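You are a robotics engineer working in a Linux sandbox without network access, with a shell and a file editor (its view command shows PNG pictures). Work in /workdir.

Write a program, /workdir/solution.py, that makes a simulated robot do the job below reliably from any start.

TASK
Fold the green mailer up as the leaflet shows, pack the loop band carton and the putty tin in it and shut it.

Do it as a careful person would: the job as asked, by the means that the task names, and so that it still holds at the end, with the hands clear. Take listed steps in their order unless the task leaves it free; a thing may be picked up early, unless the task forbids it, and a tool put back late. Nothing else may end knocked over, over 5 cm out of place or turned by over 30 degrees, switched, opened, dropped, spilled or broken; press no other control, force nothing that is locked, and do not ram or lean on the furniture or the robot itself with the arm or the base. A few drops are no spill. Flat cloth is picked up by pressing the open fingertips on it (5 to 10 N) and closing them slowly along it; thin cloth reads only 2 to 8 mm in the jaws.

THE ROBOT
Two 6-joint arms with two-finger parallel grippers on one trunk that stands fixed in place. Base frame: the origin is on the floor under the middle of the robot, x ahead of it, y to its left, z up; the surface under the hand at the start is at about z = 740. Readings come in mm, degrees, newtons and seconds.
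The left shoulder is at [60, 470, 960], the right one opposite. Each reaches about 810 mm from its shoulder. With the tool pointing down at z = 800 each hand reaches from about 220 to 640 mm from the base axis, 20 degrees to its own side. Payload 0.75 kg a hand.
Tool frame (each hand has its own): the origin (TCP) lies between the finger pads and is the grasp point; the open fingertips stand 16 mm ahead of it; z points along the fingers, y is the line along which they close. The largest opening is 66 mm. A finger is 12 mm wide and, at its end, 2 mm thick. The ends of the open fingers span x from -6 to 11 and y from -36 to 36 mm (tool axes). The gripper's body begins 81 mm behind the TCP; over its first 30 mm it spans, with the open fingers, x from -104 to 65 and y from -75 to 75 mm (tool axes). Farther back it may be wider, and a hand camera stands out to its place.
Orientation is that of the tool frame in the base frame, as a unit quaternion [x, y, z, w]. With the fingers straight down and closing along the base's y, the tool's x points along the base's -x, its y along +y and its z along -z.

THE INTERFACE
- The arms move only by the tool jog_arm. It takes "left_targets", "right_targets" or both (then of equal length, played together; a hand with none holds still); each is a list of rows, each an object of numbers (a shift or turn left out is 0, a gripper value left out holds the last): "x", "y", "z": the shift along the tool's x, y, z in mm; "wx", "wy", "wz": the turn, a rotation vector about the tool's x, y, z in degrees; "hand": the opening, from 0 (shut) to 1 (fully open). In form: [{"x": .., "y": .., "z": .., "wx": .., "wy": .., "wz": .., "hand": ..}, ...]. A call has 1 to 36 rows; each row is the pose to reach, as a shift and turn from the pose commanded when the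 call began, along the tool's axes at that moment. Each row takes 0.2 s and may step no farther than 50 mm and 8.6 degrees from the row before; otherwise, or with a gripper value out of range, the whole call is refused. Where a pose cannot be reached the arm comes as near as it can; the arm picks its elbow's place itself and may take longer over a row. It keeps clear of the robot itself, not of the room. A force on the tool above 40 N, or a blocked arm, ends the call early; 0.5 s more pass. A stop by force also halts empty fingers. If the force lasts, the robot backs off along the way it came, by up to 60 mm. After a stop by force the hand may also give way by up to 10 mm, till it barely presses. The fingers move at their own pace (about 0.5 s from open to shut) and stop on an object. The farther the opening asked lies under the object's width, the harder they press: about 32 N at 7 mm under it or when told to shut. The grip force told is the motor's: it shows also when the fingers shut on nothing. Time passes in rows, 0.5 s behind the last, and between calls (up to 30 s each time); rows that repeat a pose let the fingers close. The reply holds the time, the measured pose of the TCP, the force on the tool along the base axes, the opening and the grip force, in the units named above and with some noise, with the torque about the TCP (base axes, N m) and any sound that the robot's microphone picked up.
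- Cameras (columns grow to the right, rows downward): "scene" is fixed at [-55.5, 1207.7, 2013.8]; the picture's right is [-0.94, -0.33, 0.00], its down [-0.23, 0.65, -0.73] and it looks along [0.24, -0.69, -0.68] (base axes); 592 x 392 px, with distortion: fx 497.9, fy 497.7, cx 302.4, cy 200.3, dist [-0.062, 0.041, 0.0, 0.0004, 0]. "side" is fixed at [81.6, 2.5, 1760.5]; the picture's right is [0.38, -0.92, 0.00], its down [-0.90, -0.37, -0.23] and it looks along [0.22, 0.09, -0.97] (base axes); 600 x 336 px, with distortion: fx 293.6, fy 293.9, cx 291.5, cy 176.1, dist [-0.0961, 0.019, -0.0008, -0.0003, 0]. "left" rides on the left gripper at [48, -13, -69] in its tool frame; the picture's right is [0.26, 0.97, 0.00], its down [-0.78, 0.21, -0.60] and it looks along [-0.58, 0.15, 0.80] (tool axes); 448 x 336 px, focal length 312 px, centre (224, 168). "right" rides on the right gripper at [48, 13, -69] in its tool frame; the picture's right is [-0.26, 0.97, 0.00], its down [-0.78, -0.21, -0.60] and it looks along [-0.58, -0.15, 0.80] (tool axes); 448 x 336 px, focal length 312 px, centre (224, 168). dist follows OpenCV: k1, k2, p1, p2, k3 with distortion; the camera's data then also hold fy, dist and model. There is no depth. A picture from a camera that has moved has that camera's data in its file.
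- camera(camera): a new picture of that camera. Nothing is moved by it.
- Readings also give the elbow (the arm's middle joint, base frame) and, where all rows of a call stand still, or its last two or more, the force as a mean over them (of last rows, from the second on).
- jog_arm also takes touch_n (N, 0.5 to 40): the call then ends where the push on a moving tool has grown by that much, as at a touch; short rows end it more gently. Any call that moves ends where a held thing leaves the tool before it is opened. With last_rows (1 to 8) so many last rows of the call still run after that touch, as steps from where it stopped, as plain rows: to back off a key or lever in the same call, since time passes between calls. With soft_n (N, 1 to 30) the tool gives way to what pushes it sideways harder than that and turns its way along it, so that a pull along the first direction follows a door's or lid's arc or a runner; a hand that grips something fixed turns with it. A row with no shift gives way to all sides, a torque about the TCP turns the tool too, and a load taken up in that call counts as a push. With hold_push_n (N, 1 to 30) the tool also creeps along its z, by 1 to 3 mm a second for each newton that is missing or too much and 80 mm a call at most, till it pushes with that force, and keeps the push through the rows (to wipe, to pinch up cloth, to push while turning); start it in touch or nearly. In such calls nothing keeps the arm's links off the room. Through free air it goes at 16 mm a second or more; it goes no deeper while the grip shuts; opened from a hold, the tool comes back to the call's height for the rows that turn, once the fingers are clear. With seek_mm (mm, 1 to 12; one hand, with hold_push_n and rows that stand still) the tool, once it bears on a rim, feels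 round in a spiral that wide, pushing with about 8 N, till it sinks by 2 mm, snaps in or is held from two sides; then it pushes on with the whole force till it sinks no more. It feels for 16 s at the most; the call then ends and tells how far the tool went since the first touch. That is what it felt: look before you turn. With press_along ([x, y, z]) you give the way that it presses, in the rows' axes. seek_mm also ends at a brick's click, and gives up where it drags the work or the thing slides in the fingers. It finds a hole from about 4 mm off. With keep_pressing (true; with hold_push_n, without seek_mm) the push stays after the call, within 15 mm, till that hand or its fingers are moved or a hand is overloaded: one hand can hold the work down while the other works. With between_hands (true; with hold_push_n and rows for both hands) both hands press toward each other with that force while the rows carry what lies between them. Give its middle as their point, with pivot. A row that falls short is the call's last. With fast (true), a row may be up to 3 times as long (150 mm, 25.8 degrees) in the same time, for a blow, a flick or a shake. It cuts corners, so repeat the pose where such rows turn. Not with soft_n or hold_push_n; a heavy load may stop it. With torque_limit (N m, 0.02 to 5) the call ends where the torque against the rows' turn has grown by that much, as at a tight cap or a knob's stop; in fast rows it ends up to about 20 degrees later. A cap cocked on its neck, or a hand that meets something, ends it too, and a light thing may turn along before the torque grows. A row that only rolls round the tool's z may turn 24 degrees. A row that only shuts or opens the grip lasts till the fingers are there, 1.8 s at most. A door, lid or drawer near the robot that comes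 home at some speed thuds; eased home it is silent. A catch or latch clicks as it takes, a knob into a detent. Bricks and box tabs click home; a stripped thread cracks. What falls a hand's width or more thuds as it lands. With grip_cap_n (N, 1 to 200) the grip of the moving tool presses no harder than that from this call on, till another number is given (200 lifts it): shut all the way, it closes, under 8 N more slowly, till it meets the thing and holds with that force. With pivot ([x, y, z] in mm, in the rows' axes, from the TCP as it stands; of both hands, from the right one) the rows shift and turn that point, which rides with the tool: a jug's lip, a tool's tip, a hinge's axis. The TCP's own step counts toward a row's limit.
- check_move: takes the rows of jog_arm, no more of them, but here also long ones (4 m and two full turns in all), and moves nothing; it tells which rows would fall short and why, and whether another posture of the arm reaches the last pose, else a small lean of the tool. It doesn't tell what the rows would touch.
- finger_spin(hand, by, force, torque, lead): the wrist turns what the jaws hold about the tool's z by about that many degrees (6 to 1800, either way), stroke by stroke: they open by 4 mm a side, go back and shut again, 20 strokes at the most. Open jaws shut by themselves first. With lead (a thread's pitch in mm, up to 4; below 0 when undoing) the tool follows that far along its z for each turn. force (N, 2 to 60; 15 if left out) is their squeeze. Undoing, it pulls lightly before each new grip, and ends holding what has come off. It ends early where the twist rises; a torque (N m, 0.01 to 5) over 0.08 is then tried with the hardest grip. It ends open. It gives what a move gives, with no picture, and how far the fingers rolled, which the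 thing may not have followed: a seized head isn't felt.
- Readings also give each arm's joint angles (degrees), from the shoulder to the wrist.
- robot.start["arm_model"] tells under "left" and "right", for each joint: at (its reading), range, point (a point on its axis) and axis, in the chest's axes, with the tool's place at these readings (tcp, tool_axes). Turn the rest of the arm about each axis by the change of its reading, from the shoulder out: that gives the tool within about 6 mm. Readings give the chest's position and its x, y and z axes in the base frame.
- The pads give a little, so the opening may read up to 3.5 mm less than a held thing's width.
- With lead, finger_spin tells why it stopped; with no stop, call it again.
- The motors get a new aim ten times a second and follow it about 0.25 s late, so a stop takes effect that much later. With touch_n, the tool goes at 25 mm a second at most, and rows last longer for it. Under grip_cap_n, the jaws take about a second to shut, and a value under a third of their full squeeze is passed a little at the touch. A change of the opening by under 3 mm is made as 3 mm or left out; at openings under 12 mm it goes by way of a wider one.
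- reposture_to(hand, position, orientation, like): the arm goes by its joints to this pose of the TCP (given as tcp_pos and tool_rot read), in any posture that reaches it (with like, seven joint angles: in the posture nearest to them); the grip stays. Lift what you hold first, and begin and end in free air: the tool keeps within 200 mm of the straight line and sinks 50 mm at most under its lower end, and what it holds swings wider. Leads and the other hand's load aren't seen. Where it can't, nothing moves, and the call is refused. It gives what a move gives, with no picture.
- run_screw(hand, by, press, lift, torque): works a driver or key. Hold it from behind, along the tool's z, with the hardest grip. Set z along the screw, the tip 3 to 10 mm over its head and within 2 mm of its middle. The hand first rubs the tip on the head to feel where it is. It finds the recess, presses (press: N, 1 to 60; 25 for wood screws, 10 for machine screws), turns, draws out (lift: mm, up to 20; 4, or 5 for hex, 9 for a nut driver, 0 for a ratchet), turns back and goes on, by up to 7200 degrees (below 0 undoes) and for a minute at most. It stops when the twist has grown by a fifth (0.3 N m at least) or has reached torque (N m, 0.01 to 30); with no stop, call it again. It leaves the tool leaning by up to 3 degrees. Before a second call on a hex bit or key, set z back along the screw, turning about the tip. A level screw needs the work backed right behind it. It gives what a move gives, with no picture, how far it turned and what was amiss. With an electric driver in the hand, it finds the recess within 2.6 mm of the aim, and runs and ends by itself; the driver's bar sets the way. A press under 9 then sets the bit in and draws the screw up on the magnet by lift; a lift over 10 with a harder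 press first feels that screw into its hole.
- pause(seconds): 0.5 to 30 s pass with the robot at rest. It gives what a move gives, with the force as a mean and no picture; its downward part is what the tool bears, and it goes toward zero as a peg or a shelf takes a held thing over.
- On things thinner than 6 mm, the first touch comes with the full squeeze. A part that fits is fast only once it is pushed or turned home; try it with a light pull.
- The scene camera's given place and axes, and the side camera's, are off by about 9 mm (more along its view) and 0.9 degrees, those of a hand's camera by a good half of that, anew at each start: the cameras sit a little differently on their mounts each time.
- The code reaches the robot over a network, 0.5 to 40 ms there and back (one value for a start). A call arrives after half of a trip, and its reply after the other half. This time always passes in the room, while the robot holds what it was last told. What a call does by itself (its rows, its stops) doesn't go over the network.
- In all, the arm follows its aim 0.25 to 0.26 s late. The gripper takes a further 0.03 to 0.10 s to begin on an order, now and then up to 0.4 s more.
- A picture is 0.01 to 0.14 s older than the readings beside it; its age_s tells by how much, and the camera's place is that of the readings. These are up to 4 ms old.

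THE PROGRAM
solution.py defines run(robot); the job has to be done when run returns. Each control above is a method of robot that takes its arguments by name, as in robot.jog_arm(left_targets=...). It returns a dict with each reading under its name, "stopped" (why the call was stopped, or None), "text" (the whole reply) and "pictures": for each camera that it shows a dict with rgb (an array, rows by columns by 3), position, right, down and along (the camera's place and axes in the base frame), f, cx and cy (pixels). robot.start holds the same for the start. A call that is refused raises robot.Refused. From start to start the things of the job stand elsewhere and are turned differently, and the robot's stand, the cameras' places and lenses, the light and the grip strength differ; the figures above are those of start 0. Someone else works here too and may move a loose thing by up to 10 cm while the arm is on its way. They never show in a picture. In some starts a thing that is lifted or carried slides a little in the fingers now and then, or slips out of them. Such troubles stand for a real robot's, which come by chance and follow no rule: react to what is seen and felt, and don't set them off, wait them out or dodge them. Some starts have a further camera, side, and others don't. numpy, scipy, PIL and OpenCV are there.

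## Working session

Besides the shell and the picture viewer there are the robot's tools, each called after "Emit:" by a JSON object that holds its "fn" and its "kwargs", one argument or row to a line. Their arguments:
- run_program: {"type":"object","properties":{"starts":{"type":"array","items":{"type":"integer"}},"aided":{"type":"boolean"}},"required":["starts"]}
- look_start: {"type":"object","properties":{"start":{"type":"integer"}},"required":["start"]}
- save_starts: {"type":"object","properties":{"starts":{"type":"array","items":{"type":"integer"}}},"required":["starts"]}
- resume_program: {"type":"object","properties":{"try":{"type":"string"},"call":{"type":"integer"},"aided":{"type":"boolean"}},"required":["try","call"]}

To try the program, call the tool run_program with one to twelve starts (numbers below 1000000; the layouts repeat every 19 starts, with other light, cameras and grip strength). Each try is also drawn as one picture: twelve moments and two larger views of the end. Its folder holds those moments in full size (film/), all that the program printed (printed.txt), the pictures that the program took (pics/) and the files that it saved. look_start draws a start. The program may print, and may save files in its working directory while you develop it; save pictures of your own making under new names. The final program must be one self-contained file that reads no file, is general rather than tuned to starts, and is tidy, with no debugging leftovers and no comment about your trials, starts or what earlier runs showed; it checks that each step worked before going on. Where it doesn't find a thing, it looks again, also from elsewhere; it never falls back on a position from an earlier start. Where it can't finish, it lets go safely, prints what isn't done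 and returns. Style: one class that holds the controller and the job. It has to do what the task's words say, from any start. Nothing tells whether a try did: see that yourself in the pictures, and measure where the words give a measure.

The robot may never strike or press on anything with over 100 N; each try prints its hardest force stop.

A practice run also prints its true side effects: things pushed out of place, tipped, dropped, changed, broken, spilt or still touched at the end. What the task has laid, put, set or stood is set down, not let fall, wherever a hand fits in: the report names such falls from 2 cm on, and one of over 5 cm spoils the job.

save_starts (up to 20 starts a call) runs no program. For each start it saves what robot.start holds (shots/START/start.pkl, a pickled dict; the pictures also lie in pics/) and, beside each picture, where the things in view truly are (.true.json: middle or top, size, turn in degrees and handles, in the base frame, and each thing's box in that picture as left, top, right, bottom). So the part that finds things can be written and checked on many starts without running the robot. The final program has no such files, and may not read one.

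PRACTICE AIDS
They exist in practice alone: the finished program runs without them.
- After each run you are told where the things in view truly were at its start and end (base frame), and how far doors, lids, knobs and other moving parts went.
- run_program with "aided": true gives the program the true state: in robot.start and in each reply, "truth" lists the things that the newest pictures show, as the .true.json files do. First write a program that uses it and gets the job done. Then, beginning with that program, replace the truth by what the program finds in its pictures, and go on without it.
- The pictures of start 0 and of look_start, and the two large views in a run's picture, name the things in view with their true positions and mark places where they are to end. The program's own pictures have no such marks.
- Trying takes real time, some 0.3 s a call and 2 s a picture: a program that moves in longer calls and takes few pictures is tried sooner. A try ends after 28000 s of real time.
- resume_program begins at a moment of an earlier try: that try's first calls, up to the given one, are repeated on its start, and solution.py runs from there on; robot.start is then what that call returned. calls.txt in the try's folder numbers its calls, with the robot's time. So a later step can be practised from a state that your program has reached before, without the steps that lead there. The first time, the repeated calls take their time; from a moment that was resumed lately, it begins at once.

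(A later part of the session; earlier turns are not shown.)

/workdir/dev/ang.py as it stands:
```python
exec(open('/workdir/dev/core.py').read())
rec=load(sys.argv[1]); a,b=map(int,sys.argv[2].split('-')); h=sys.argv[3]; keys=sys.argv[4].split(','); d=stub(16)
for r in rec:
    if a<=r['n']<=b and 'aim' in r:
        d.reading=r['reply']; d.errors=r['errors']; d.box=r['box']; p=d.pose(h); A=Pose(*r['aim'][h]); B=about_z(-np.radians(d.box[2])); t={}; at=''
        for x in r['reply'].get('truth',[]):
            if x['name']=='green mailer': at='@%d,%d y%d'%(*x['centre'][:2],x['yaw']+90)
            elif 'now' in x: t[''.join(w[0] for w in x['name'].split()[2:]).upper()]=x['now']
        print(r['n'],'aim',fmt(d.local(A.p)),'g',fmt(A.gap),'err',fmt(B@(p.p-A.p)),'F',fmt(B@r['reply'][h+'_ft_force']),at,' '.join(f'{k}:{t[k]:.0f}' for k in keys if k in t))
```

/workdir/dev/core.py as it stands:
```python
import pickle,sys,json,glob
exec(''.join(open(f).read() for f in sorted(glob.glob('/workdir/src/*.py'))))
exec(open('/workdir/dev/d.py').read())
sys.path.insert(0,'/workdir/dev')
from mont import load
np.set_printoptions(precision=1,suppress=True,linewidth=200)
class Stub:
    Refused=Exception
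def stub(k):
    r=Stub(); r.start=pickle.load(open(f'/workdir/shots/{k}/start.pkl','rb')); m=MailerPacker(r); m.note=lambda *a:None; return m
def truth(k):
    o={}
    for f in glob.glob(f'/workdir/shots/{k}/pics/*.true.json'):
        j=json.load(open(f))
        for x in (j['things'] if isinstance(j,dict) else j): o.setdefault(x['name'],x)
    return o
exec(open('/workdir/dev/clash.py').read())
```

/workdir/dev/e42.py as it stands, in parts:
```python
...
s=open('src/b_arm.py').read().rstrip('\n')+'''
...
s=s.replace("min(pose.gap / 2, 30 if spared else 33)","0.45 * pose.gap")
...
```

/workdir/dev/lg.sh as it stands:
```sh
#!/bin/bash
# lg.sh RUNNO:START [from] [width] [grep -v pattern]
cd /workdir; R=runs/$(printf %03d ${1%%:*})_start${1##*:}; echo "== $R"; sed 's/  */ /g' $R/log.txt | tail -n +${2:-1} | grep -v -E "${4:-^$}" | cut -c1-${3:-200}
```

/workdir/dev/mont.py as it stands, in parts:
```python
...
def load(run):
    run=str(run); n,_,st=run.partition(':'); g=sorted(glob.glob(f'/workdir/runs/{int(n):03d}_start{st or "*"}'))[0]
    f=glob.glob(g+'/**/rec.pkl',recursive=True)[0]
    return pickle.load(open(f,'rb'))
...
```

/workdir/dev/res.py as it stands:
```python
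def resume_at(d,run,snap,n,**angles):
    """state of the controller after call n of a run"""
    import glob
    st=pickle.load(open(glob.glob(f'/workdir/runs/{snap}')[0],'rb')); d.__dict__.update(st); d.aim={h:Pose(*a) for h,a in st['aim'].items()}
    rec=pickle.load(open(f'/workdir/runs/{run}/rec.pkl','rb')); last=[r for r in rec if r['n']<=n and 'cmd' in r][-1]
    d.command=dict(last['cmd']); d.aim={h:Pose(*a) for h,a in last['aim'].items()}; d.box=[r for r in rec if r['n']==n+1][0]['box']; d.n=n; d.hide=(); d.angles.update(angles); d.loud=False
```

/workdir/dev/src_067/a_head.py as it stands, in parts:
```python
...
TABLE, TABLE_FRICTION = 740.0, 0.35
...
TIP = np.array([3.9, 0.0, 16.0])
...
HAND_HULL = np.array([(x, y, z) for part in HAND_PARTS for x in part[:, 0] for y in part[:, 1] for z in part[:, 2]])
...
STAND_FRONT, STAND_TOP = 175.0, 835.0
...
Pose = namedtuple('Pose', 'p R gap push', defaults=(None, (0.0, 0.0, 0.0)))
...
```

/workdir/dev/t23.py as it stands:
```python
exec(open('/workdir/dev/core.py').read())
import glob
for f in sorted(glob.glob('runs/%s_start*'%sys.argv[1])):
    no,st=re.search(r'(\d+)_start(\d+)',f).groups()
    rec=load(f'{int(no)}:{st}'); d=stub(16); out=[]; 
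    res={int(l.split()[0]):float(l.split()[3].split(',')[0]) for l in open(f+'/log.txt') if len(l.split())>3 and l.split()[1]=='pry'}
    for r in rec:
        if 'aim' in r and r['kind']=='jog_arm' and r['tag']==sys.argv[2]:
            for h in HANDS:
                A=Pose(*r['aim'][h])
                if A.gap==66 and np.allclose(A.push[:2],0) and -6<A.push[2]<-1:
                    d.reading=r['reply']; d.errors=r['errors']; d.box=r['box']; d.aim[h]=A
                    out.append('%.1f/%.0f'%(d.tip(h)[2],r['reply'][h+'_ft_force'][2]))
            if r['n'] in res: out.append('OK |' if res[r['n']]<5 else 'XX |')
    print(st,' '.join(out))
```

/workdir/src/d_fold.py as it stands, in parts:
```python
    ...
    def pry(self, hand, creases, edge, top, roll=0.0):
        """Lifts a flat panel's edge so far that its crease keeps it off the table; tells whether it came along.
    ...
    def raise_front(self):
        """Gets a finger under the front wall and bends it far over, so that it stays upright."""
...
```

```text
truly, parts that move: green mailer left back ear turns from 90 (shut) to 0 (open) degrees: 0 at the start, -68.2 to 145.2 on the way, 89.5 at the end; green mailer left outer wall turns from 90 (shut) to 0 (open) degrees: 0 at the start, 0 to 90.4 on the way, 89.6 at the end; green mailer left wall top turns from 90 (shut) to 0 (open) degrees: 0 at the start, 0 to 98.4 on the way, 89.1 at the end; green mailer left inner wall turns from 90 (shut) to 0 (open) degrees: 0 at the start, -0.1 to 109.3 on the way, 90.3 at the end; green mailer left lid wing turns from 90 (shut) to 0 (open) degrees: 0 at the start, -28.8 to 93.7 on the way, 89 at the end; green mailer back wall turns from 90 (shut) to 0 (open) degrees: -0 at the start, -0 to 159.1 on the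 way, 90.7 at the end; green mailer left front ear turns from 90 (shut) to 0 (open) degrees: -0 at the start, -57.8 to 143 on the way, 89.5 at the end; green mailer lid turns from 90 (shut) to 0 (open) degrees: -0 at the start, -4.2 to 91.5 on the way, 91.5 at the end

start 49: the program ran to its end; ended at 840 s after 392 calls; force stops 0; side effects: none; picture: runs/068_start49/film.png
truly, at the start (base frame, mm): green mailer middle [296.0, -4.0, 741.0], turned -88.0 degrees; loop band carton middle [330.0, 305.0, 749.0], turned 8.0 degrees; green mailer inside top [300.0, -3.0, 743.0], turned -88.0 degrees; putty tin middle [463.0, -272.0, 749.0], turned -71.0 degrees; green mailer left outer wall middle [290.0, 126.0, 741.0], turned to 0.0 degrees (shut 90.0, open 0.0); green mailer left wall top middle [289.0, 161.0, 741.0], turned to 0.0 degrees (shut 90.0, open 0.0); green mailer left inner wall middle [287.0, 195.0, 741.0], turned to 0.0 degrees (shut 90.0, open 0.0); green mailer left back ear middle [382.0, 123.0, 741.0], turned to 0.0 degrees (shut 90.0, open 0.0); green mailer left front ear middle [199.0, 115.0, 741.0], turned to -0.0 degrees (shut 90.0, open 0.0); green mailer right outer wall middle [302.0, -134.0, 741.0], turned to 0.0 degrees (shut 90.0, open 0.0); green mailer back wall middle [389.0, 0.0, 741.0], turned to -0.0 degrees (shut 90.0, open 0.0); green mailer left lid wing middle [476.0, 115.0, 741.0], turned to 0.0 degrees (shut 90.0, open 0.0); green mailer right back ear middle [393.0, -122.0, 741.0], turned to 0.0 degrees (shut 90.0, open 0.0); green mailer right wall top middle [303.0, -168.0, 741.0], turned to 0.0 degrees (shut 90.0, open 0.0); green mailer right inner wall middle [305.0, -203.0, 741.0], turned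 to 0.0 degrees (shut 90.0, open 0.0); green mailer front wall middle [203.0, -8.0, 741.0], turned to 0.0 degrees (shut 90.0, open 0.0)
truly, at the end (base frame, mm): green mailer middle [403.0, -7.0, 741.0], turned -92.0 degrees; loop band carton middle [409.0, 30.0, 752.0], turned 178.0 degrees; green mailer inside top [407.0, -7.0, 743.0], turned -92.0 degrees; putty tin middle [391.0, -42.0, 752.0], turned -73.0 degrees; thumb nut middle [400.0, 375.0, 747.0], turned -180.0 degrees; thumb nut middle [400.0, 435.0, 747.0], turned -180.0 degrees; thumb nut middle [460.0, 375.0, 747.0], turned -180.0 degrees; thumb nut middle [460.0, 435.0, 747.0], turned -180.0 degrees; cover rail middle [430.0, 504.0, 744.0], turned 0.0 degrees; cover rail middle [430.0, 560.0, 744.0], turned 0.0 degrees; green mailer right wall top middle [400.0, -102.0, 805.0], turned to 90.3 degrees (shut 90.0, open 0.0); green mailer right outer wall middle [400.0, -106.0, 773.0], turned to 89.6 degrees (shut 90.0, open 0.0); green mailer left wall top middle [407.0, 88.0, 805.0], turned to 89.3 degrees (shut 90.0, open 0.0); green mailer right front ear middle [365.0, -101.0, 772.0], turned to 89.5 degrees (shut 90.0, open 0.0); green mailer right inner wall middle [400.0, -99.0, 773.0], turned to 89.1 degrees (shut 90.0, open 0.0); green mailer right lid wing middle [401.0, -95.0, 779.0], turned to 89.0 degrees (shut 90.0, open 0.0)
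truly, parts that move: green mailer left outer wall turns from 90 (shut) to 0 (open) degrees: 0 at the start, -0.2 to 90.4 on the way, 89.6 at the end; green mailer left wall top turns from 90 (shut) to 0 (open) degrees: 0 at the start, 0 to 92 on the way, 89.3 at the end; green mailer left inner wall turns from 90 (shut) to 0 (open) degrees: 0 at the start, 0 to 111.7 on the way, 90.1 at the end; green mailer left back ear turns from 90 (shut) to 0 (open) degrees: 0 at the start, -64.7 to 146.6 on the way, 89.6 at the end; green mailer left front ear turns from 90 (shut) to 0 (open) degrees: -0 at the start, -64 to 141.8 on the way, 89.5 at the end; green mailer right outer wall turns from 90 (shut) to 0 (open) degrees: 0 at the start, -0.1 to 90.4 on the way, 89.6 at the end; green mailer back wall turns from 90 (shut) to 0 (open) degrees: -0 at the start, -0 to 158 on the way, 91 at the end; green mailer left lid wing turns from 90 (shut) to 0 (open) degrees: 0 at the start, -28.6 to 94 on the way, 89 at the end

start 50: the program ran to its end; ended at 847 s after 387 calls; force stops 0; side effects: none; picture: runs/068_start50/film.png
truly, at the start (base frame, mm): green mailer middle [305.0, -42.0, 741.0], turned -105.0 degrees; loop band carton middle [244.0, 296.0, 749.0], turned -20.0 degrees; green mailer inside top [309.0, -43.0, 743.0], turned -105.0 degrees; putty tin middle [368.0, -322.0, 749.0], turned -139.0 degrees; green mailer right outer wall middle [271.0, -167.0, 741.0], turned to 0.0 degrees (shut 90.0, open 0.0); green mailer right back ear middle [362.0, -184.0, 741.0], turned to 0.0 degrees (shut 90.0, open 0.0); green mailer right wall top middle [262.0, -201.0, 741.0], turned to 0.0 degrees (shut 90.0, open 0.0); green mailer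 right inner wall middle [253.0, -234.0, 741.0], turned to 0.0 degrees (shut 90.0, open 0.0); green mailer back wall middle [395.0, -66.0, 741.0], turned to -0.0 degrees (shut 90.0, open 0.0); green mailer right front ear middle [185.0, -136.0, 741.0], turned to -0.0 degrees (shut 90.0, open 0.0); green mailer left front ear middle [249.0, 100.0, 741.0], turned to -0.0 degrees (shut 90.0, open 0.0); green mailer left outer wall middle [339.0, 84.0, 741.0], turned to 0.0 degrees (shut 90.0, open 0.0); green mailer right lid wing middle [455.0, -197.0, 741.0], turned to 0.0 degrees (shut 90.0, open 0.0); green mailer left wall top middle [348.0, 117.0, 741.0], turned to 0.0 degrees (shut 90.0, open 0.0); green mailer front wall middle [216.0, -18.0, 741.0], turned to 0.0 degrees (shut 90.0, open 0.0); green mailer left inner wall middle [357.0, 150.0, 741.0], turned to 0.0 degrees (shut 90.0, open 0.0)
truly, at the end (base frame, mm): green mailer middle [408.0, -9.0, 741.0], turned -90.0 degrees; loop band carton middle [417.0, 25.0, 752.0], turned 179.0 degrees; green mailer inside top [412.0, -9.0, 743.0], turned -90.0 degrees; putty tin middle [396.0, -44.0, 752.0], turned -142.0 degrees; thumb nut middle [400.0, 425.0, 747.0], turned -180.0 degrees; thumb nut middle [400.0, 485.0, 747.0], turned -180.0 degrees; thumb nut middle [460.0, 425.0, 747.0], turned -180.0 degrees; thumb nut middle [460.0, 485.0, 747.0], turned -180.0 degrees; cover rail middle [430.0, 554.0, 744.0], turned 0.0 degrees; cover rail middle [430.0, 610.0, 744.0], turned 0.0 degrees; green mailer right wall top middle [407.0, -104.0, 804.0], turned to 90.9 degrees (shut 90.0, open 0.0); green mailer right front ear middle [373.0, -104.0, 772.0], turned to 89.5 degrees (shut 90.0, open 0.0); green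 mailer right outer wall middle [407.0, -107.0, 773.0], turned to 89.6 degrees (shut 90.0, open 0.0); green mailer left wall top middle [409.0, 86.0, 805.0], turned to 90.1 degrees (shut 90.0, open 0.0); green mailer right inner wall middle [407.0, -101.0, 773.0], turned to 89.2 degrees (shut 90.0, open 0.0); green mailer right lid wing middle [408.0, -97.0, 779.0], turned to 88.3 degrees (shut 90.0, open 0.0)
truly, parts that move: green mailer right outer wall turns from 90 (shut) to 0 (open) degrees: 0 at the start, -0.1 to 90.4 on the way, 89.6 at the end; green mailer right back ear turns from 90 (shut) to 0 (open) degrees: 0 at the start, -63.2 to 147.3 on the way, 89.6 at the end; green mailer right wall top turns from 90 (shut) to 0 (open) degrees: 0 at the start, 0 to 98.4 on the way, 90.9 at the end; green mailer right inner wall turns from 90 (shut) to 0 (open) degrees: 0 at the start, 0 to 108.9 on the way, 89.2 at the end; green mailer back wall turns from 90 (shut) to 0 (open) degrees: -0 at the start, -0 to 157.5 on the way, 90.9 at the end; green mailer right front ear turns from 90 (shut) to 0 (open) degrees: -0 at the start, -63.9 to 139.8 on the way, 89.5 at the end; green mailer left front ear turns from 90 (shut) to 0 (open) degrees: -0 at the start, -63.9 to 142.8 on the way, 89.5 at the end; green mailer left outer wall turns from 90 (shut) to 0 (open) degrees: 0 at the start, -0.1 to 90.4 on the way, 89.6 at the end

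start 54: the program ran to its end; ended at 791 s after 356 calls; force stops 0; side effects: none; picture: runs/068_start54/film.png
truly, at the start (base frame, mm): green mailer middle [311.0, -11.0, 741.0], turned -88.0 degrees; loop band carton middle [234.0, 358.0, 749.0], turned -5.0 degrees; green mailer inside top [315.0, -11.0, 743.0], turned -88.0 degrees; putty tin middle [430.0, -255.0, 749.0], turned 87.0 degrees; green mailer right outer wall middle [314.0, -141.0, 741.0], turned to 0.0 degrees (shut 90.0, open 0.0); green mailer right back ear middle [406.0, -130.0, 741.0], turned to 0.0 degrees (shut 90.0, open 0.0); green mailer right wall top middle [315.0, -175.0, 741.0], turned to 0.0 degrees (shut 90.0, open 0.0); green mailer back wall middle [404.0, -8.0, 741.0], turned to -0.0 degrees (shut 90.0, open 0.0); green mailer right inner wall middle [316.0, -210.0, 741.0], turned to 0.0 degrees (shut 90.0, open 0.0); green mailer right front ear middle [223.0, -136.0, 741.0], turned to -0.0 degrees (shut 90.0, open 0.0); green mailer front wall middle [218.0, -13.0, 741.0], turned to 0.0 degrees (shut 90.0, open 0.0); green mailer left inner wall middle [305.0, 188.0, 741.0], turned to 0.0 degrees (shut 90.0, open 0.0); green mailer right lid wing middle [499.0, -116.0, 741.0], turned to 0.0 degrees (shut 90.0, open 0.0); green mailer left wall top middle [306.0, 154.0, 741.0], turned to 0.0 degrees (shut 90.0, open 0.0); green mailer lid middle [495.0, -5.0, 741.0], turned to -0.0 degrees (shut 90.0, open 0.0); green mailer left back ear middle [399.0, 114.0, 741.0], turned to 0.0 degrees (shut 90.0, open 0.0)
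truly, at the end (base frame, mm): green mailer middle [405.0, -8.0, 741.0], turned -91.0 degrees; loop band carton middle [415.0, 29.0, 752.0], turned 180.0 degrees; green mailer inside top [409.0, -8.0, 743.0], turned -91.0 degrees; putty tin middle [394.0, -42.0, 752.0], turned 86.0 degrees; thumb nut middle [400.0, 425.0, 747.0], turned -180.0 degrees; thumb nut middle [400.0, 485.0, 747.0], turned -180.0 degrees; thumb nut middle [460.0, 425.0, 747.0], turned -180.0 degrees; thumb nut middle [460.0, 485.0, 747.0], turned -180.0 degrees; cover rail middle [430.0, 554.0, 744.0], turned 0.0 degrees; cover rail middle [430.0, 610.0, 744.0], turned 0.0 degrees; green mailer right wall top middle [404.0, -104.0, 805.0], turned to 89.5 degrees (shut 90.0, open 0.0); green mailer left wall top middle [407.0, 87.0, 804.0], turned to 92.7 degrees (shut 90.0, open 0.0); green mailer right front ear middle [370.0, -103.0, 772.0], turned to 89.5 degrees (shut 90.0, open 0.0); green mailer right outer wall middle [404.0, -107.0, 773.0], turned to 89.6 degrees (shut 90.0, open 0.0); green mailer left front ear middle [372.0, 87.0, 772.0], turned to 89.5 degrees (shut 90.0, open 0.0); green mailer left outer wall middle [407.0, 90.0, 773.0], turned to 89.6 degrees (shut 90.0, open 0.0)
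truly, parts that move: green mailer right outer wall turns from 90 (shut) to 0 (open) degrees: 0 at the start, -0.1 to 90.4 on the way, 89.6 at the end; green mailer right back ear turns from 90 (shut) to 0 (open) degrees: 0 at the start, -61.1 to 149.5 on the way, 89.6 at the end; green mailer right wall top turns from 90 (shut) to 0 (open) degrees: 0 at the start, 0 to 95.4 on the way, 89.5 at the end; green mailer back wall turns from 90 (shut) to 0 (open) degrees: -0 at the start, -0 to 156.9 on the way, 91 at the end; green mailer right inner wall turns from 90 (shut) to 0 (open) degrees: 0 at the start, -0.1 to 110.3 on the way, 89.9 at the end; green mailer right front ear turns from 90 (shut) to 0 (open) degrees: -0 at the start, -67.6 to 141.3 on the way, 89.5 at the end; green mailer front wall turns from 90 (shut) to 0 (open) degrees: 0 at the start, 0 to 157.7 on the way, 89.3 at the end; green mailer left inner wall turns from 90 (shut) to 0 (open) degrees: 0 at the start, 0 to 109.9 on the way, 86.6 at the end

start 53: the program ran to its end; ended at 828 s after 377 calls; force stops 0; side effects: none; picture: runs/068_start53/film.png
truly, at the start (base frame, mm): green mailer middle [256.0, 21.0, 741.0], turned -109.0 degrees; loop band carton middle [217.0, 363.0, 749.0], turned -98.0 degrees; green mailer inside top [260.0, 20.0, 743.0], turned -109.0 degrees; putty tin middle [345.0, -275.0, 749.0], turned -106.0 degrees; green mailer left wall top middle [309.0, 177.0, 741.0], turned to 0.0 degrees (shut 90.0, open 0.0); green mailer left outer wall middle [298.0, 144.0, 741.0], turned to 0.0 degrees (shut 90.0, open 0.0); green mailer left inner wall middle [320.0, 210.0, 741.0], turned to 0.0 degrees (shut 90.0, open 0.0); green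 mailer left back ear middle [382.0, 108.0, 741.0], turned to 0.0 degrees (shut 90.0, open 0.0); green mailer right back ear middle [303.0, -124.0, 741.0], turned to 0.0 degrees (shut 90.0, open 0.0); green mailer left front ear middle [208.0, 166.0, 741.0], turned to -0.0 degrees (shut 90.0, open 0.0); green mailer right outer wall middle [214.0, -102.0, 741.0], turned to 0.0 degrees (shut 90.0, open 0.0); green mailer right wall top middle [203.0, -135.0, 741.0], turned to 0.0 degrees (shut 90.0, open 0.0); green mailer back wall middle [344.0, -9.0, 741.0], turned to -0.0 degrees (shut 90.0, open 0.0); green mailer right inner wall middle [192.0, -167.0, 741.0], turned to 0.0 degrees (shut 90.0, open 0.0); green mailer right lid wing middle [396.0, -143.0, 741.0], turned to 0.0 degrees (shut 90.0, open 0.0); green mailer left lid wing middle [467.0, 66.0, 741.0], turned to 0.0 degrees (shut 90.0, open 0.0)
truly, at the end (base frame, mm): green mailer middle [418.0, -11.0, 741.0], turned -91.0 degrees; loop band carton middle [428.0, 23.0, 752.0], turned 179.0 degrees; green mailer inside top [422.0, -11.0, 743.0], turned -91.0 degrees; putty tin middle [406.0, -46.0, 752.0], turned -81.0 degrees; thumb nut middle [400.0, 425.0, 747.0], turned 180.0 degrees; thumb nut middle [400.0, 485.0, 747.0], turned 180.0 degrees; thumb nut middle [460.0, 425.0, 747.0], turned 180.0 degrees; thumb nut middle [460.0, 485.0, 747.0], turned 180.0 degrees; cover rail middle [430.0, 554.0, 744.0], turned 0.0 degrees; cover rail middle [430.0, 610.0, 744.0], turned 0.0 degrees; green mailer right wall top middle [416.0, -107.0, 805.0], turned to 89.9 degrees (shut 90.0, open 0.0); green mailer right outer wall middle [416.0, -110.0, 773.0], turned to 89.6 degrees (shut 90.0, open 0.0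); green mailer left wall top middle [420.0, 84.0, 804.0], turned to 90.7 degrees (shut 90.0, open 0.0); green mailer right inner wall middle [416.0, -103.0, 774.0], turned to 89.5 degrees (shut 90.0, open 0.0); green mailer right lid wing middle [416.0, -99.0, 779.0], turned to 89.0 degrees (shut 90.0, open 0.0); green mailer right back ear middle [449.0, -107.0, 771.0], turned to 89.6 degrees (shut 90.0, open 0.0)
truly, parts that move: green mailer left wall top turns from 90 (shut) to 0 (open) degrees: 0 at the start, -0.1 to 92.8 on the way, 90.7 at the end; green mailer left outer wall turns from 90 (shut) to 0 (open) degrees: 0 at the start, -0.1 to 90.4 on the way, 89.6 at the end; green mailer left inner wall turns from 90 (shut) to 0 (open) degrees: 0 at the start, 0 to 109.6 on the way, 88.6 at the end; green mailer left back ear turns from 90 (shut) to 0 (open) degrees: 0 at the start, -59.1 to 142.9 on the way, 89.6 at the end; green mailer right back ear turns from 90 (shut) to 0 (open) degrees: 0 at the start, -59.1 to 147.2 on the way, 89.6 at the end; green mailer left front ear turns from 90 (shut) to 0 (open) degrees: -0 at the start, -60.4 to 141.4 on the way, 89.5 at the end; green mailer right outer wall turns from 90 (shut) to 0 (open) degrees: 0 at the start, -0.1 to 90.4 on the way, 89.6 at the end; green mailer right wall top turns from 90 (shut) to 0 (open) degrees: 0 at the start, 0 to 98.1 on the way, 89.9 at the end

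start 51: the program ran to its end; ended at 824 s after 375 calls; force stops 0; side effects: none; picture: runs/068_start51/film.png
truly, at the start (base frame, mm): green mailer middle [306.0, 11.0, 741.0], turned -74.0 degrees; loop band carton middle [221.0, 338.0, 749.0], turned -33.0 degrees; green mailer inside top [310.0, 13.0, 743.0], turned -74.0 degrees; putty tin middle [533.0, -242.0, 749.0], turned -162.0 degrees; green mailer right outer wall middle [342.0, -113.0, 741.0], turned to 0.0 degrees (shut 90.0, open 0.0); green mailer right wall top middle [352.0, -147.0, 741.0], turned to 0.0 degrees (shut 90.0, open 0.0); green mailer right back ear middle [428.0, -80.0, 741.0], turned to 0.0 degrees (shut 90.0, open 0.0); green mailer right inner wall middle [362.0, -180.0, 741.0], turned to 0.0 degrees (shut 90.0, open 0.0); green mailer right front ear middle [252.0, -132.0, 741.0], turned to -0.0 degrees (shut 90.0, open 0.0); green mailer left back ear middle [360.0, 155.0, 741.0], turned to 0.0 degrees (shut 90.0, open 0.0); green mailer left outer wall middle [269.0, 136.0, 741.0], turned to 0.0 degrees (shut 90.0, open 0.0); green mailer left wall top middle [260.0, 170.0, 741.0], turned to 0.0 degrees (shut 90.0, open 0.0); green mailer left inner wall middle [250.0, 203.0, 741.0], turned to 0.0 degrees (shut 90.0, open 0.0); green mailer back wall middle [395.0, 37.0, 741.0], turned to -0.0 degrees (shut 90.0, open 0.0); green mailer front wall middle [217.0, -15.0, 741.0], turned to 0.0 degrees (shut 90.0, open 0.0); green mailer left lid wing middle [453.0, 169.0, 741.0], turned to 0.0 degrees (shut 90.0, open 0.0)
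truly, at the end (base frame, mm): green mailer middle [410.0, 8.0, 741.0], turned -93.0 degrees; loop band carton middle [419.0, 44.0, 752.0], turned -179.0 degrees; green mailer inside top [414.0, 8.0, 743.0], turned -93.0 degrees; putty tin middle [399.0, -26.0, 752.0], turned -135.0 degrees; thumb nut middle [400.0, 475.0, 747.0], turned -180.0 degrees; thumb nut middle [460.0, 475.0, 747.0], turned -180.0 degrees; cover rail middle [430.0, 604.0, 744.0], turned 0.0 degrees; green mailer left wall top middle [414.0, 103.0, 805.0], turned to 90.4 degrees (shut 90.0, open 0.0); green mailer right wall top middle [406.0, -87.0, 805.0], turned to 90.4 degrees (shut 90.0, open 0.0); cover rail middle [430.0, 660.0, 744.0], turned 0.0 degrees; green mailer left front ear middle [380.0, 105.0, 772.0], turned to 89.5 degrees (shut 90.0, open 0.0); green mailer left outer wall middle [414.0, 106.0, 773.0], turned to 89.6 degrees (shut 90.0, open 0.0); green mailer right outer wall middle [405.0, -90.0, 773.0], turned to 89.6 degrees (shut 90.0, open 0.0); green mailer right front ear middle [371.0, -85.0, 772.0], turned to 89.5 degrees (shut 90.0, open 0.0); green mailer left inner wall middle [414.0, 99.0, 773.0], turned to 89.0 degrees (shut 90.0, open 0.0); green mailer left lid wing middle [414.0, 95.0, 779.0], turned to 89.0 degrees (shut 90.0, open 0.0)
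truly, parts that move: green mailer right outer wall turns from 90 (shut) to 0 (open) degrees: 0 at the start, -0.1 to 90.4 on the way, 89.6 at the end; green mailer right wall top turns from 90 (shut) to 0 (open) degrees: 0 at the start, 0 to 98.1 on the way, 90.4 at the end; green mailer right back ear turns from 90 (shut) to 0 (open) degrees: 0 at the start, -56.8 to 139.9 on the way, 89.6 at the end; green mailer right inner wall turns from 90 (shut) to 0 (open) degrees: 0 at the start, 0 to 110.8 on the way, 89.1 at the end; green mailer right front ear turns from 90 (shut) to 0 (open) degrees: -0 at the start, -71.6 to 142.2 on the way, 89.5 at the end; green mailer left back ear turns from 90 (shut) to 0 (open) degrees: 0 at the start, -56.8 to 140.3 on the way, 89.6 at the end; green mailer left outer wall turns from 90 (shut) to 0 (open) degrees: 0 at the start, -0.1 to 90.4 on the way, 89.6 at the end; green mailer left wall top turns from 90 (shut) to 0 (open) degrees: 0 at the start, 0 to 98.4 on the way, 90.4 at the end

start 45: the program ran to its end; ended at 835 s after 383 calls; force stops 0; side effects: none; picture: runs/068_start45/film.png
truly, at the start (base frame, mm): green mailer middle [256.0, 30.0, 741.0], turned -66.0 degrees; loop band carton middle [317.0, 348.0, 749.0], turned 154.0 degrees; green mailer inside top [260.0, 32.0, 743.0], turned -66.0 degrees; putty tin middle [349.0, -255.0, 749.0], turned 149.0 degrees; green mailer left lid wing middle [380.0, 207.0, 741.0], turned to 0.0 degrees (shut 90.0, open 0.0); green mailer left back ear middle [289.0, 179.0, 741.0], turned to 0.0 degrees (shut 90.0, open 0.0); green mailer lid middle [424.0, 106.0, 741.0], turned to -0.0 degrees (shut 90.0, open 0.0); green mailer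 back wall middle [341.0, 68.0, 741.0], turned to -0.0 degrees (shut 90.0, open 0.0); green mailer tuck flap middle [504.0, 142.0, 741.0], turned to -0.0 degrees (shut 90.0, open 0.0); green mailer left outer wall middle [203.0, 148.0, 741.0], turned to 0.0 degrees (shut 90.0, open 0.0); green mailer left wall top middle [188.0, 180.0, 741.0], turned to 0.0 degrees (shut 90.0, open 0.0); green mailer right outer wall middle [310.0, -89.0, 741.0], turned to 0.0 degrees (shut 90.0, open 0.0); green mailer right lid wing middle [470.0, 6.0, 741.0], turned to 0.0 degrees (shut 90.0, open 0.0); green mailer right wall top middle [324.0, -120.0, 741.0], turned to 0.0 degrees (shut 90.0, open 0.0); green mailer left inner wall middle [174.0, 211.0, 741.0], turned to 0.0 degrees (shut 90.0, open 0.0); green mailer right front ear middle [223.0, -119.0, 741.0], turned to -0.0 degrees (shut 90.0, open 0.0)
truly, at the end (base frame, mm): green mailer middle [401.0, -9.0, 741.0], turned -90.0 degrees; loop band carton middle [403.0, 29.0, 752.0], turned 1.0 degrees; green mailer inside top [405.0, -9.0, 743.0], turned -90.0 degrees; putty tin middle [391.0, -45.0, 752.0], turned 150.0 degrees; thumb nut middle [400.0, 425.0, 747.0], turned -180.0 degrees; thumb nut middle [460.0, 425.0, 747.0], turned -180.0 degrees; thumb nut middle [460.0, 485.0, 747.0], turned -180.0 degrees; cover rail middle [430.0, 554.0, 744.0], turned 0.0 degrees; cover rail middle [430.0, 610.0, 744.0], turned 0.0 degrees; green mailer right wall top middle [402.0, -104.0, 804.0], turned to 91.5 degrees (shut 90.0, open 0.0); green mailer left wall top middle [400.0, 86.0, 804.0], turned to 90.5 degrees (shut 90.0, open 0.0); green mailer right front ear middle [367.0, -105.0, 772.0], turned to 89.5 degrees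 (shut 90.0, open 0.0); green mailer right outer wall middle [402.0, -108.0, 773.0], turned to 89.6 degrees (shut 90.0, open 0.0); green mailer right inner wall middle [402.0, -101.0, 773.0], turned to 88.1 degrees (shut 90.0, open 0.0); green mailer right lid wing middle [402.0, -97.0, 779.0], turned to 88.8 degrees (shut 90.0, open 0.0); green mailer left outer wall middle [400.0, 89.0, 773.0], turned to 89.6 degrees (shut 90.0, open 0.0)
truly, parts that move: green mailer left lid wing turns from 90 (shut) to 0 (open) degrees: 0 at the start, -26.2 to 93.7 on the way, 89 at the end; green mailer left back ear turns from 90 (shut) to 0 (open) degrees: 0 at the start, -55.3 to 139.8 on the way, 89.6 at the end; green mailer lid turns from 90 (shut) to 0 (open) degrees: -0 at the start, -1.3 to 91.1 on the way, 91.1 at the end; green mailer back wall turns from 90 (shut) to 0 (open) degrees: -0 at the start, -0 to 155.2 on the way, 91.1 at the end; green mailer tuck flap turns from 90 (shut) to 0 (open) degrees: -0 at the start, -0 to 119 on the way, 88.4 at the end; green mailer left outer wall turns from 90 (shut) to 0 (open) degrees: 0 at the start, 0 to 90.4 on the way, 89.6 at the end; green mailer left wall top turns from 90 (shut) to 0 (open) degrees: 0 at the start, 0 to 98.3 on the way, 90.5 at the end; green mailer right outer wall turns from 90 (shut) to 0 (open) degrees: 0 at the start, -0.1 to 90.4 on the way, 89.6 at the end
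```

```bash
cd /workdir; cp -r src dev/src_068; cat > dev/sum.py <<'E'
# python3 dev/sum.py RUN : troubles and true end angles
import sys,glob,pickle,re
for f in sorted(glob.glob('/workdir/runs/%03d_start*'%int(sys.argv[1])),key=lambda f:int(f.split('start')[1])):
    t={}
    for x in pickle.load(open(f+'/rec.pkl','rb')):
        for y in x['reply'].get('truth',[]): t[y['name']]=y
    a={''.join(w[0] for w in k.split()[2:]).upper():v['now'] for k,v in t.items() if 'now' in v}
    L=[re.sub(' +',' ',l.strip()) for l in open(f+'/log.txt')]; st=''; pr={}
    for l in L:
        w=l.split()
        if len(w)>2 and w[1]=='SNAP': st=w[2]
        if len(w)>2 and w[1]=='pry': pr[st]=pr.get(st,0)+1
    print(f.split('_')[-1],'end' if any('SNAP end' in l for l in L) else 'NOT ENDED','L',a.get('L'),'TF',a.get('TF'),'off',{k:v for k,v in a.items() if abs(v-90)>2.5},'pry',list(pr.values()),[l for l in L if ' LOC ' in l][-1].split('sh')[1][:30])
    for l in L:
        if re.search('TROUBLE|AGAIN|GAVE|carried False|stopped in(?!.*left the tool)|out of reach|Traceback',l): print('    ',l[:150])
E
python3 dev/sum.py 68; python3 dev/t23.py 068 front
```

```text
start38 end L 91.1 TF 88.5 off {} pry [1, 2, 1, 1]  0.87 L=89(91) TF=90(88)
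start39 end L 91.5 TF 88.1 off {} pry [1, 2, 1, 1]  0.72 L=90(92) TF=91(88) RLW=9
start40 end L 91.2 TF 88.4 off {} pry [1, 1, 1, 1]  0.83 L=89(91) TF=89(88)
     89 AGAIN the mailer is not within reach
start44 end L 91.1 TF 88.5 off {} pry [1, 9, 1, 1]  0.82 L=88(91) TF=90(88)
     142 TROUBLE the edge of the card could not be lifted @414,4,741 y1 t0 BW:89.3 RBE:-38.6
     152 AGAIN the front wall does not stand
     183 TROUBLE the edge of the card could not be lifted @417,4,741 y0 t0 BW:89.3 RBE:-38.5
     193 AGAIN the front wall does not stand
start45 end L 91.1 TF 88.4 off {} pry [1, 1, 1, 1]  0.79 L=89(91) TF=90(88)
     151 front l -113,-50,12 e 3.0,-3.0,6.9 F -2,9,-1 g36 left hand out of reach, approached as far as the arm can: row 3 (row 3: the arm would meet the ro
     151 TROUBLE a hand met something on its way @399,4,741 y-4 t0 BW:88.7 FW:12.6 LBE:-29 RBE:-28.9
     161 AGAIN the front wall does not stand
start47 end L 91.1 TF 88.5 off {} pry [3, 1, 1, 1]  0.89 L=89(91) TF=89(88)
     97 AGAIN the mailer is not within reach
start48 end L 91.5 TF 88.1 off {} pry [2, 1, 1, 1]  0.85 L=90(92) TF=91(88)
start49 end L 91.2 TF 88.4 off {} pry [2, 3, 1, 1]  0.84 L=89(91) TF=90(88)
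start50 end L 91.3 TF 88.3 off {} pry [1, 2, 1, 1]  0.86 L=89(91) TF=89(88)
start51 end L 91.3 TF 88.3 off {} pry [2, 1, 1, 1]  0.86 L=88(91) TF=90(88)
start53 end L 91.3 TF 88.3 off {} pry [1, 2, 1, 1]  0.82 L=89(91) TF=90(88)
start54 end L 91.2 TF 88.4 off {'LIW': 86.6, 'LWT': 92.7} pry [1, 2, 1, 1]  0.85 L=89(91) TF=89(88) LIW=9
38 -0.1/7 0.1/6 XX | 0.1/6 -0.1/9 OK |
39 0.7/7 0.8/9 XX | 0.5/5 0.8/8 OK |
40 -0.1/6 0.2/8 OK |
44 1.9/10 2.3/11 XX | 2.3/6 2.5/7 XX | 2.3/7 2.3/10 XX | 2.0/10 2.3/10 XX | 1.9/11 2.5/9 XX | 2.1/10 2.3/10 XX | 1.9/10 2.2/9 XX | 2.1/6 2.4/12 XX | 2.2/9 2.2/11 OK |
45 0.8/10 0.9/9 OK |
47 -0.0/7 0.2/8 OK |
48 -0.3/8 -0.2/8 OK |
49 -0.4/7 -0.0/7 XX | -0.2/2 0.1/8 XX | -0.3/4 -0.2/5 OK |
50 -0.5/6 -0.2/6 XX | 0.9/4 0.1/6 OK |
51 0.9/8 1.3/7 OK |
53 1.0/6 0.9/9 XX | 0.9/6 1.2/11 OK |
54 1.8/8 2.0/10 XX | 1.8/8 2.0/9 OK |
```

```bash
cd /workdir; bash dev/lg.sh 68:45 1 260 | awk '$1>=100 && $1<=180' | cut -c1-200; python3 dev/ang.py 68:44 114-142 left FW | cut -c1-170; cat > dev/t26.py <<'E'
exec(open('/workdir/dev/dry.py').read())
class D2(Dry):
    def play(s,plan):
        fr=[f for f in _i.stack()[2:] if f.function not in('move','swing','withdraw','press','hold','let_up','<module>')]
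        where=' '.join(f'{f.function}:{f.lineno}' for f in fr[:2][::-1]) if fr else 'top'
        for h,rows in plan.items():
            def st(p):
                body = p.p + (HAND_HULL - TIP) @ p.R.T
                tips = p.p + np.outer(np.sign(HAND_HULL[:, 1]) * (p.gap / 2 + 2), p.R[:, 1])
                pts = np.linspace(tips, body, 13).reshape(-1, 3)
                return np.maximum(pts[:, 0] - STAND_FRONT, pts[:, 2] - STAND_TOP).min(), body[:,2].min()-TABLE
            r=np.array([st(p) for p,_,_ in rows])
            if r[:,0].min()<18: print('  ',where,h,'stand',r[:,0].min().round(),'row',r[:,0].argmin(),len(r))
            s.aim[h]=rows[-1][0]
        return 0
    def pinches(s,h): return True
    def wait(s,t): pass
    def inspect(s,*a,**k): pass
if __name__=='__main__':
  for box in ((395,0,0),(403,4,-4),(410,0,0)):
    print(box); d=D2(box,{'back':89,'front':12}); d.raise_front()
    d=D2(box,{'back':89}); d.pry_up=lambda *a:d.pry(*a); d.raise_front()
E
python3 dev/t26.py
```

```text
102 chink 4.00 @286,13,742 y14 t0
105 pry 4.79 0.44,0.74,-2.56 @286,13,742 y14 t0 LLW:43.5
106 pried @286,13,742 y14 t0 LLW:17.7
121 crushed @397,-3,741 y-3 t0 BW:145.7 L:11.7 LBE:-18.9 LLW:-23.4 RBE:-18.9
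127 back @396,2,743 y-3 t1 BW:88.9 LBE:-29 RBE:-28.9
129 detour left 0.00,30.00,0.00 20 18.80
132 LOC 403,6,-2 d -0.6,1.9,-0.2 sh 0.73 BW=88(89) LBE=-32(-29) LLW=-2(-1) RBE=-30(-29)
132 SNAP back
142 chink 5.00 @397,3,741 y-3 t0 BW:88.8 RBE:-28.9
145 pry 6.04 -5.70,1.30,-8.40 @399,3,741 y-4 t0 BW:88.7 FW:36.1 RBE:-28.9
146 pried @399,3,741 y-4 t0 BW:88.7 FW:12.6 RBE:-28.9
151 front l -113,-50,12 e 3.0,-3.0,6.9 F -2,9,-1 g36 left hand out of reach, approached as far as the arm can: row 3 (row 3: the arm would meet the robot's body; s @399,4,741 y-4 t0 BW:88.7 FW:12.6 LB
151 TROUBLE a hand met something on its way @399,4,741 y-4 t0 BW:88.7 FW:12.6 LBE:-29 RBE:-28.9
161 LOC 407,7,-3 d 0.9,0.9,0.1 sh 0.84 FW=11(13) LFE=1(1) RFE=2(1)
161 AGAIN the front wall does not stand
166 crushed @401,5,741 y-4 t0 BW:88.7 FW:150.9 LFE:-40 RBE:-28.9 RFE:-40
170 detour right 0.00,-30.00,0.00 20 18.80
173 LOC 410,9,-4 d 1.1,0.9,-0.4 sh 0.85 FW=95(95) LFE=-42(-41) RFE=-42(-41)
173 SNAP front
114 aim -96,-58,6 g 66 err -2,-0,1 F -4,13,10 @410,3 y2 FW:0
115 aim -92,-58,7 g 66 err 1,1,1 F -8,15,3 @410,3 y2 FW:0
116 aim -91,-57,11 g 66 err -0,1,-2 F -2,-3,-6 @410,3 y2 FW:1
117 aim -91,-57,12 g 66 err 0,1,-2 F -2,-3,-7 @410,3 y2 FW:2
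118 aim -91,-57,13 g 66 err 1,1,-1 F -5,2,-6 @410,3 y2 FW:4
119 aim -96,-58,9 g 66 err 2,1,-1 F 3,-8,1 @410,3 y2 FW:0
120 aim -97,-58,11 g 66 err -2,-2,2 F 2,-9,11 @410,4 y2 FW:0
121 aim -93,-58,12 g 66 err 1,0,1 F -9,20,3 @411,4 y2 FW:0
122 aim -74,-58,57 g 66 err 12,4,1 F -0,0,-7 @411,4 y2 FW:0
123 aim -107,-58,44 g 66 err 0,0,-1 F 6,-16,-6 @411,4 y2 FW:0
124 aim -96,-58,14 g 66 err 1,2,-0 F -7,18,3 @411,4 y2 FW:0
125 aim -96,-58,6 g 66 err 2,-2,2 F -6,17,6 @411,4 y2 FW:0
126 aim -92,-58,8 g 66 err 2,-0,0 F -7,9,4 @412,4 y2 FW:0
127 aim -90,-58,11 g 66 err 1,-0,-0 F -12,22,2 @412,4 y2 FW:3
128 aim -96,-58,9 g 66 err 1,-1,-0 F 9,-24,-6 @412,4 y2 FW:1
129 aim -97,-58,11 g 66 err -0,-1,2 F -3,13,7 @412,4 y2 FW:1
130 aim -93,-58,12 g 66 err 3,0,3 F -9,18,2 @412,4 y1 FW:2
131 aim -73,-58,57 g 66 err 12,4,4 F -2,5,-4 @412,4 y2 FW:0
132 aim -107,-58,44 g 66 err 1,-0,0 F 6,-22,-5 @412,4 y2 FW:0
133 aim -96,-58,14 g 66 err 1,1,0 F -7,18,3 @412,4 y2 FW:0
134 aim -96,-58,6 g 66 err 1,-2,2 F -6,17,7 @412,4 y2 FW:0
135 aim -92,-58,8 g 66 err 3,1,1 F -11,19,3 @413,4 y1 FW:1
136 aim -89,-58,11 g 66 err 0,-0,-1 F -4,-1,1 @413,4 y1 FW:2
137 aim -89,-58,12 g 66 err 1,-0,1 F -10,15,-2 @413,4 y1 FW:4
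138 aim -96,-58,9 g 66 err 1,-2,-0 F 10,-25,-7 @413,4 y1 FW:1
139 aim -97,-58,11 g 66 err 0,-1,2 F 4,-10,10 @413,4 y1 FW:1
140 aim -93,-58,12 g 66 err 4,2,1 F -6,10,2 @414,4 y1 FW:1
141 aim -72,-56,57 g 66 err 12,6,-0 F -1,-0,-6 @414,4 y1 FW:0
142 aim -107,-58,44 g 66 err 1,-1,1 F 7,-21,-6 @414,4 y1 FW:0
(395, 0, 0)
   raise_front:1200 left stand 3.0 row 4 5
   raise_front:1202 sweep:1187 left stand 7.0 row 0 33
   pry:1047 meet_edge:1030 left stand 13.0 row 2 5
   pry:1047 meet_edge:1034 left stand 15.0 row 0 3
   <lambda>:22 pry:1053 left stand 17.0 row 0 15
   <lambda>:22 pry:1059 left stand 16.0 row 8 9
   raise_front:1200 left stand 3.0 row 1 2
   raise_front:1202 sweep:1187 left stand 7.0 row 0 33
(403, 4, -4)
   raise_front:1200 left stand 4.0 row 4 5
   raise_front:1202 sweep:1187 left stand 10.0 row 0 33
   pry:1047 meet_edge:1030 left stand 15.0 row 2 5
   pry:1047 meet_edge:1034 left stand 17.0 row 0 3
   <lambda>:22 pry:1059 left stand 16.0 row 8 9
   raise_front:1200 left stand 4.0 row 1 2
   raise_front:1202 sweep:1187 left stand 10.0 row 0 33
(410, 0, 0)
   raise_front:1200 left stand 11.0 row 4 5
   raise_front:1202 sweep:1187 left stand 14.0 row 0 33
   raise_front:1200 left stand 11.0 row 1 2
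   raise_front:1202 sweep:1187 left stand 14.0 row 0 33
```

```bash
cd /workdir; cat > dev/t27.py <<'E'
exec(open('/workdir/dev/core.py').read())
import glob
rows=[]
for f in sorted(glob.glob('runs/%s_start*'%sys.argv[1])):
    no,st=re.search(r'(\d+)_start(\d+)',f).groups()
    rec={r['n']:r for r in load(f'{int(no)}:{st}')}; d=stub(16)
    def tip(n):
        r=rec[n]; d.reading=r['reply']; d.errors=r['errors']; d.box=r['box']; d.aim['left']=Pose(*r['aim']['left']); return d.tip('left')
    def fw(n): return next((x['now'] for x in rec[n]['reply'].get('truth',[]) if x['name']=='green mailer front wall'),np.nan)
    for l in open(f+'/log.txt'):
        w=l.split()
        if len(w)>3 and w[1]=='chink': c=int(w[0])
        if len(w)>3 and w[1]=='pry' and rec[int(w[0])]['tag']=='front':
            n=int(w[0]); rows.append((fw(c),f"{no}:{st} top {fw(c-1):.1f} res {fw(c):.1f} plant {fw(c+1):.1f} slides {n-c-2} dz {tip(n-1)[2]-tip(c+1)[2]:.1f} du {tip(n-1)[0]-tip(c+1)[0]:.1f} fw {fw(n-1):.1f} {'OK' if float(w[3].split(',')[0])<5 else 'XX'}"))
for _,r in sorted(rows): print(r)
E
python3 dev/t27.py '06[78]'
```

```text
067:18 top 4.4 res 0.0 plant 0.0 slides 1 dz 0.4 du 9.9 fw 0.0 XX
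068:44 top 2.8 res 0.0 plant 0.0 slides 1 dz 0.1 du 6.4 fw 0.0 XX
068:49 top 2.2 res 0.0 plant 0.0 slides 1 dz 0.1 du 4.9 fw 0.0 XX
067:15 top 0.1 res 0.1 plant 0.1 slides 1 dz 0.5 du 9.9 fw 0.0 XX
068:44 top 2.6 res 0.1 plant 0.1 slides 1 dz 0.1 du 5.6 fw 0.0 XX
067:18 top 2.5 res 0.4 plant 0.4 slides 1 dz -0.1 du 5.0 fw 0.4 XX
068:44 top 3.8 res 0.4 plant 0.4 slides 1 dz 0.1 du 7.7 fw 0.3 XX
068:44 top 4.7 res 0.6 plant 0.6 slides 1 dz 0.2 du 6.9 fw 0.6 XX
068:44 top 4.5 res 0.8 plant 0.8 slides 1 dz 0.3 du 7.4 fw 0.7 XX
068:49 top 3.2 res 0.9 plant 0.9 slides 1 dz 0.1 du 7.5 fw 0.9 XX
067:17 top 1.8 res 1.1 plant 1.1 slides 1 dz 0.1 du 7.1 fw 1.0 OK
067:20 top 2.1 res 1.1 plant 1.1 slides 1 dz -0.1 du 7.5 fw 1.0 XX
068:44 top 2.8 res 1.1 plant 1.1 slides 1 dz 1.4 du 7.5 fw 1.7 XX
067:13 top 2.0 res 1.2 plant 1.2 slides 1 dz -0.2 du 8.2 fw 1.1 XX
067:21 top 4.3 res 1.2 plant 1.1 slides 1 dz 0.3 du 8.1 fw 1.1 XX
067:4 top 2.1 res 1.2 plant 1.2 slides 1 dz 0.2 du 5.8 fw 1.2 OK
067:7 top 1.8 res 1.2 plant 1.2 slides 1 dz 0.0 du 7.0 fw 1.0 XX
068:38 top 3.8 res 1.2 plant 1.2 slides 1 dz 0.1 du 6.8 fw 1.0 XX
068:40 top 1.5 res 1.2 plant 1.2 slides 1 dz 0.3 du 6.1 fw 1.0 OK
068:44 top 2.7 res 1.2 plant 1.2 slides 1 dz 2.3 du 6.8 fw 2.1 XX
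068:47 top 2.6 res 1.2 plant 1.2 slides 1 dz 0.4 du 7.3 fw 1.1 OK
068:51 top 2.2 res 1.2 plant 1.2 slides 1 dz 0.1 du 9.4 fw 1.1 OK
068:53 top 4.4 res 1.2 plant 1.2 slides 1 dz 0.2 du 7.9 fw 1.0 XX
068:54 top 2.8 res 1.2 plant 1.2 slides 1 dz 0.3 du 6.8 fw 1.0 XX
067:14 top 2.7 res 1.3 plant 1.3 slides 1 dz -0.1 du 10.4 fw 1.0 OK
067:15 top 2.2 res 1.3 plant 1.3 slides 1 dz 0.3 du 7.3 fw 1.2 XX
067:18 top 3.2 res 1.3 plant 1.3 slides 1 dz 0.1 du 11.0 fw 1.1 OK
067:3 top 2.7 res 1.3 plant 1.3 slides 1 dz 0.2 du 9.0 fw 1.1 XX
067:5 top 3.1 res 1.3 plant 1.3 slides 1 dz -0.1 du 6.7 fw 1.2 OK
067:8 top 2.6 res 1.3 plant 1.3 slides 1 dz -0.2 du 6.3 fw 1.2 OK
068:39 top 3.0 res 1.3 plant 1.2 slides 1 dz 0.2 du 6.1 fw 1.0 XX
068:44 top 2.2 res 1.3 plant 1.3 slides 1 dz 1.0 du 7.1 fw 1.5 XX
068:44 top 3.2 res 1.3 plant 1.3 slides 1 dz -0.0 du 7.3 fw 1.1 OK
068:45 top 1.9 res 1.3 plant 1.3 slides 1 dz 0.1 du 6.7 fw 1.2 OK
068:48 top 2.0 res 1.3 plant 1.3 slides 1 dz 0.2 du 7.8 fw 1.2 OK
068:50 top 3.0 res 1.3 plant 1.3 slides 1 dz 0.2 du 6.9 fw 1.0 XX
067:7 top 2.1 res 1.5 plant 1.4 slides 1 dz 0.3 du 11.7 fw 1.1 XX
067:15 top 3.2 res 1.6 plant 1.6 slides 1 dz 0.1 du 11.0 fw 1.3 XX
067:7 top 1.8 res 2.1 plant 2.1 slides 1 dz 0.0 du 16.6 fw 2.0 XX
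068:50 top 4.5 res 2.8 plant 2.8 slides 1 dz 0.0 du 8.4 fw 2.5 OK
067:15 top 5.5 res 4.9 plant 4.9 slides 1 dz -0.0 du 8.0 fw 4.8 OK
067:13 top 5.0 res 5.3 plant 5.3 slides 1 dz 1.9 du 13.8 fw 5.2 OK
068:54 top 5.7 res 5.7 plant 5.7 slides 1 dz 0.3 du 10.1 fw 5.6 OK
068:39 top 6.5 res 6.6 plant 6.6 slides 1 dz 0.1 du 10.7 fw 6.1 OK
067:20 top 8.3 res 7.6 plant 7.6 slides 1 dz 0.1 du 11.5 fw 7.3 OK
068:49 top 10.5 res 9.2 plant 9.2 slides 1 dz 0.3 du 10.4 fw 9.2 OK
068:53 top 12.1 res 12.1 plant 12.1 slides 1 dz -0.1 du 16.2 fw 12.1 OK
068:38 top 14.0 res 13.5 plant 13.5 slides 1 dz 0.6 du 16.9 fw 14.6 OK
067:3 top 13.4 res 13.6 plant 13.6 slides 1 dz 0.2 du 18.5 fw 14.2 OK
067:21 top 13.8 res 13.8 plant 13.8 slides 1 dz 0.1 du 15.9 fw 13.8 OK
```

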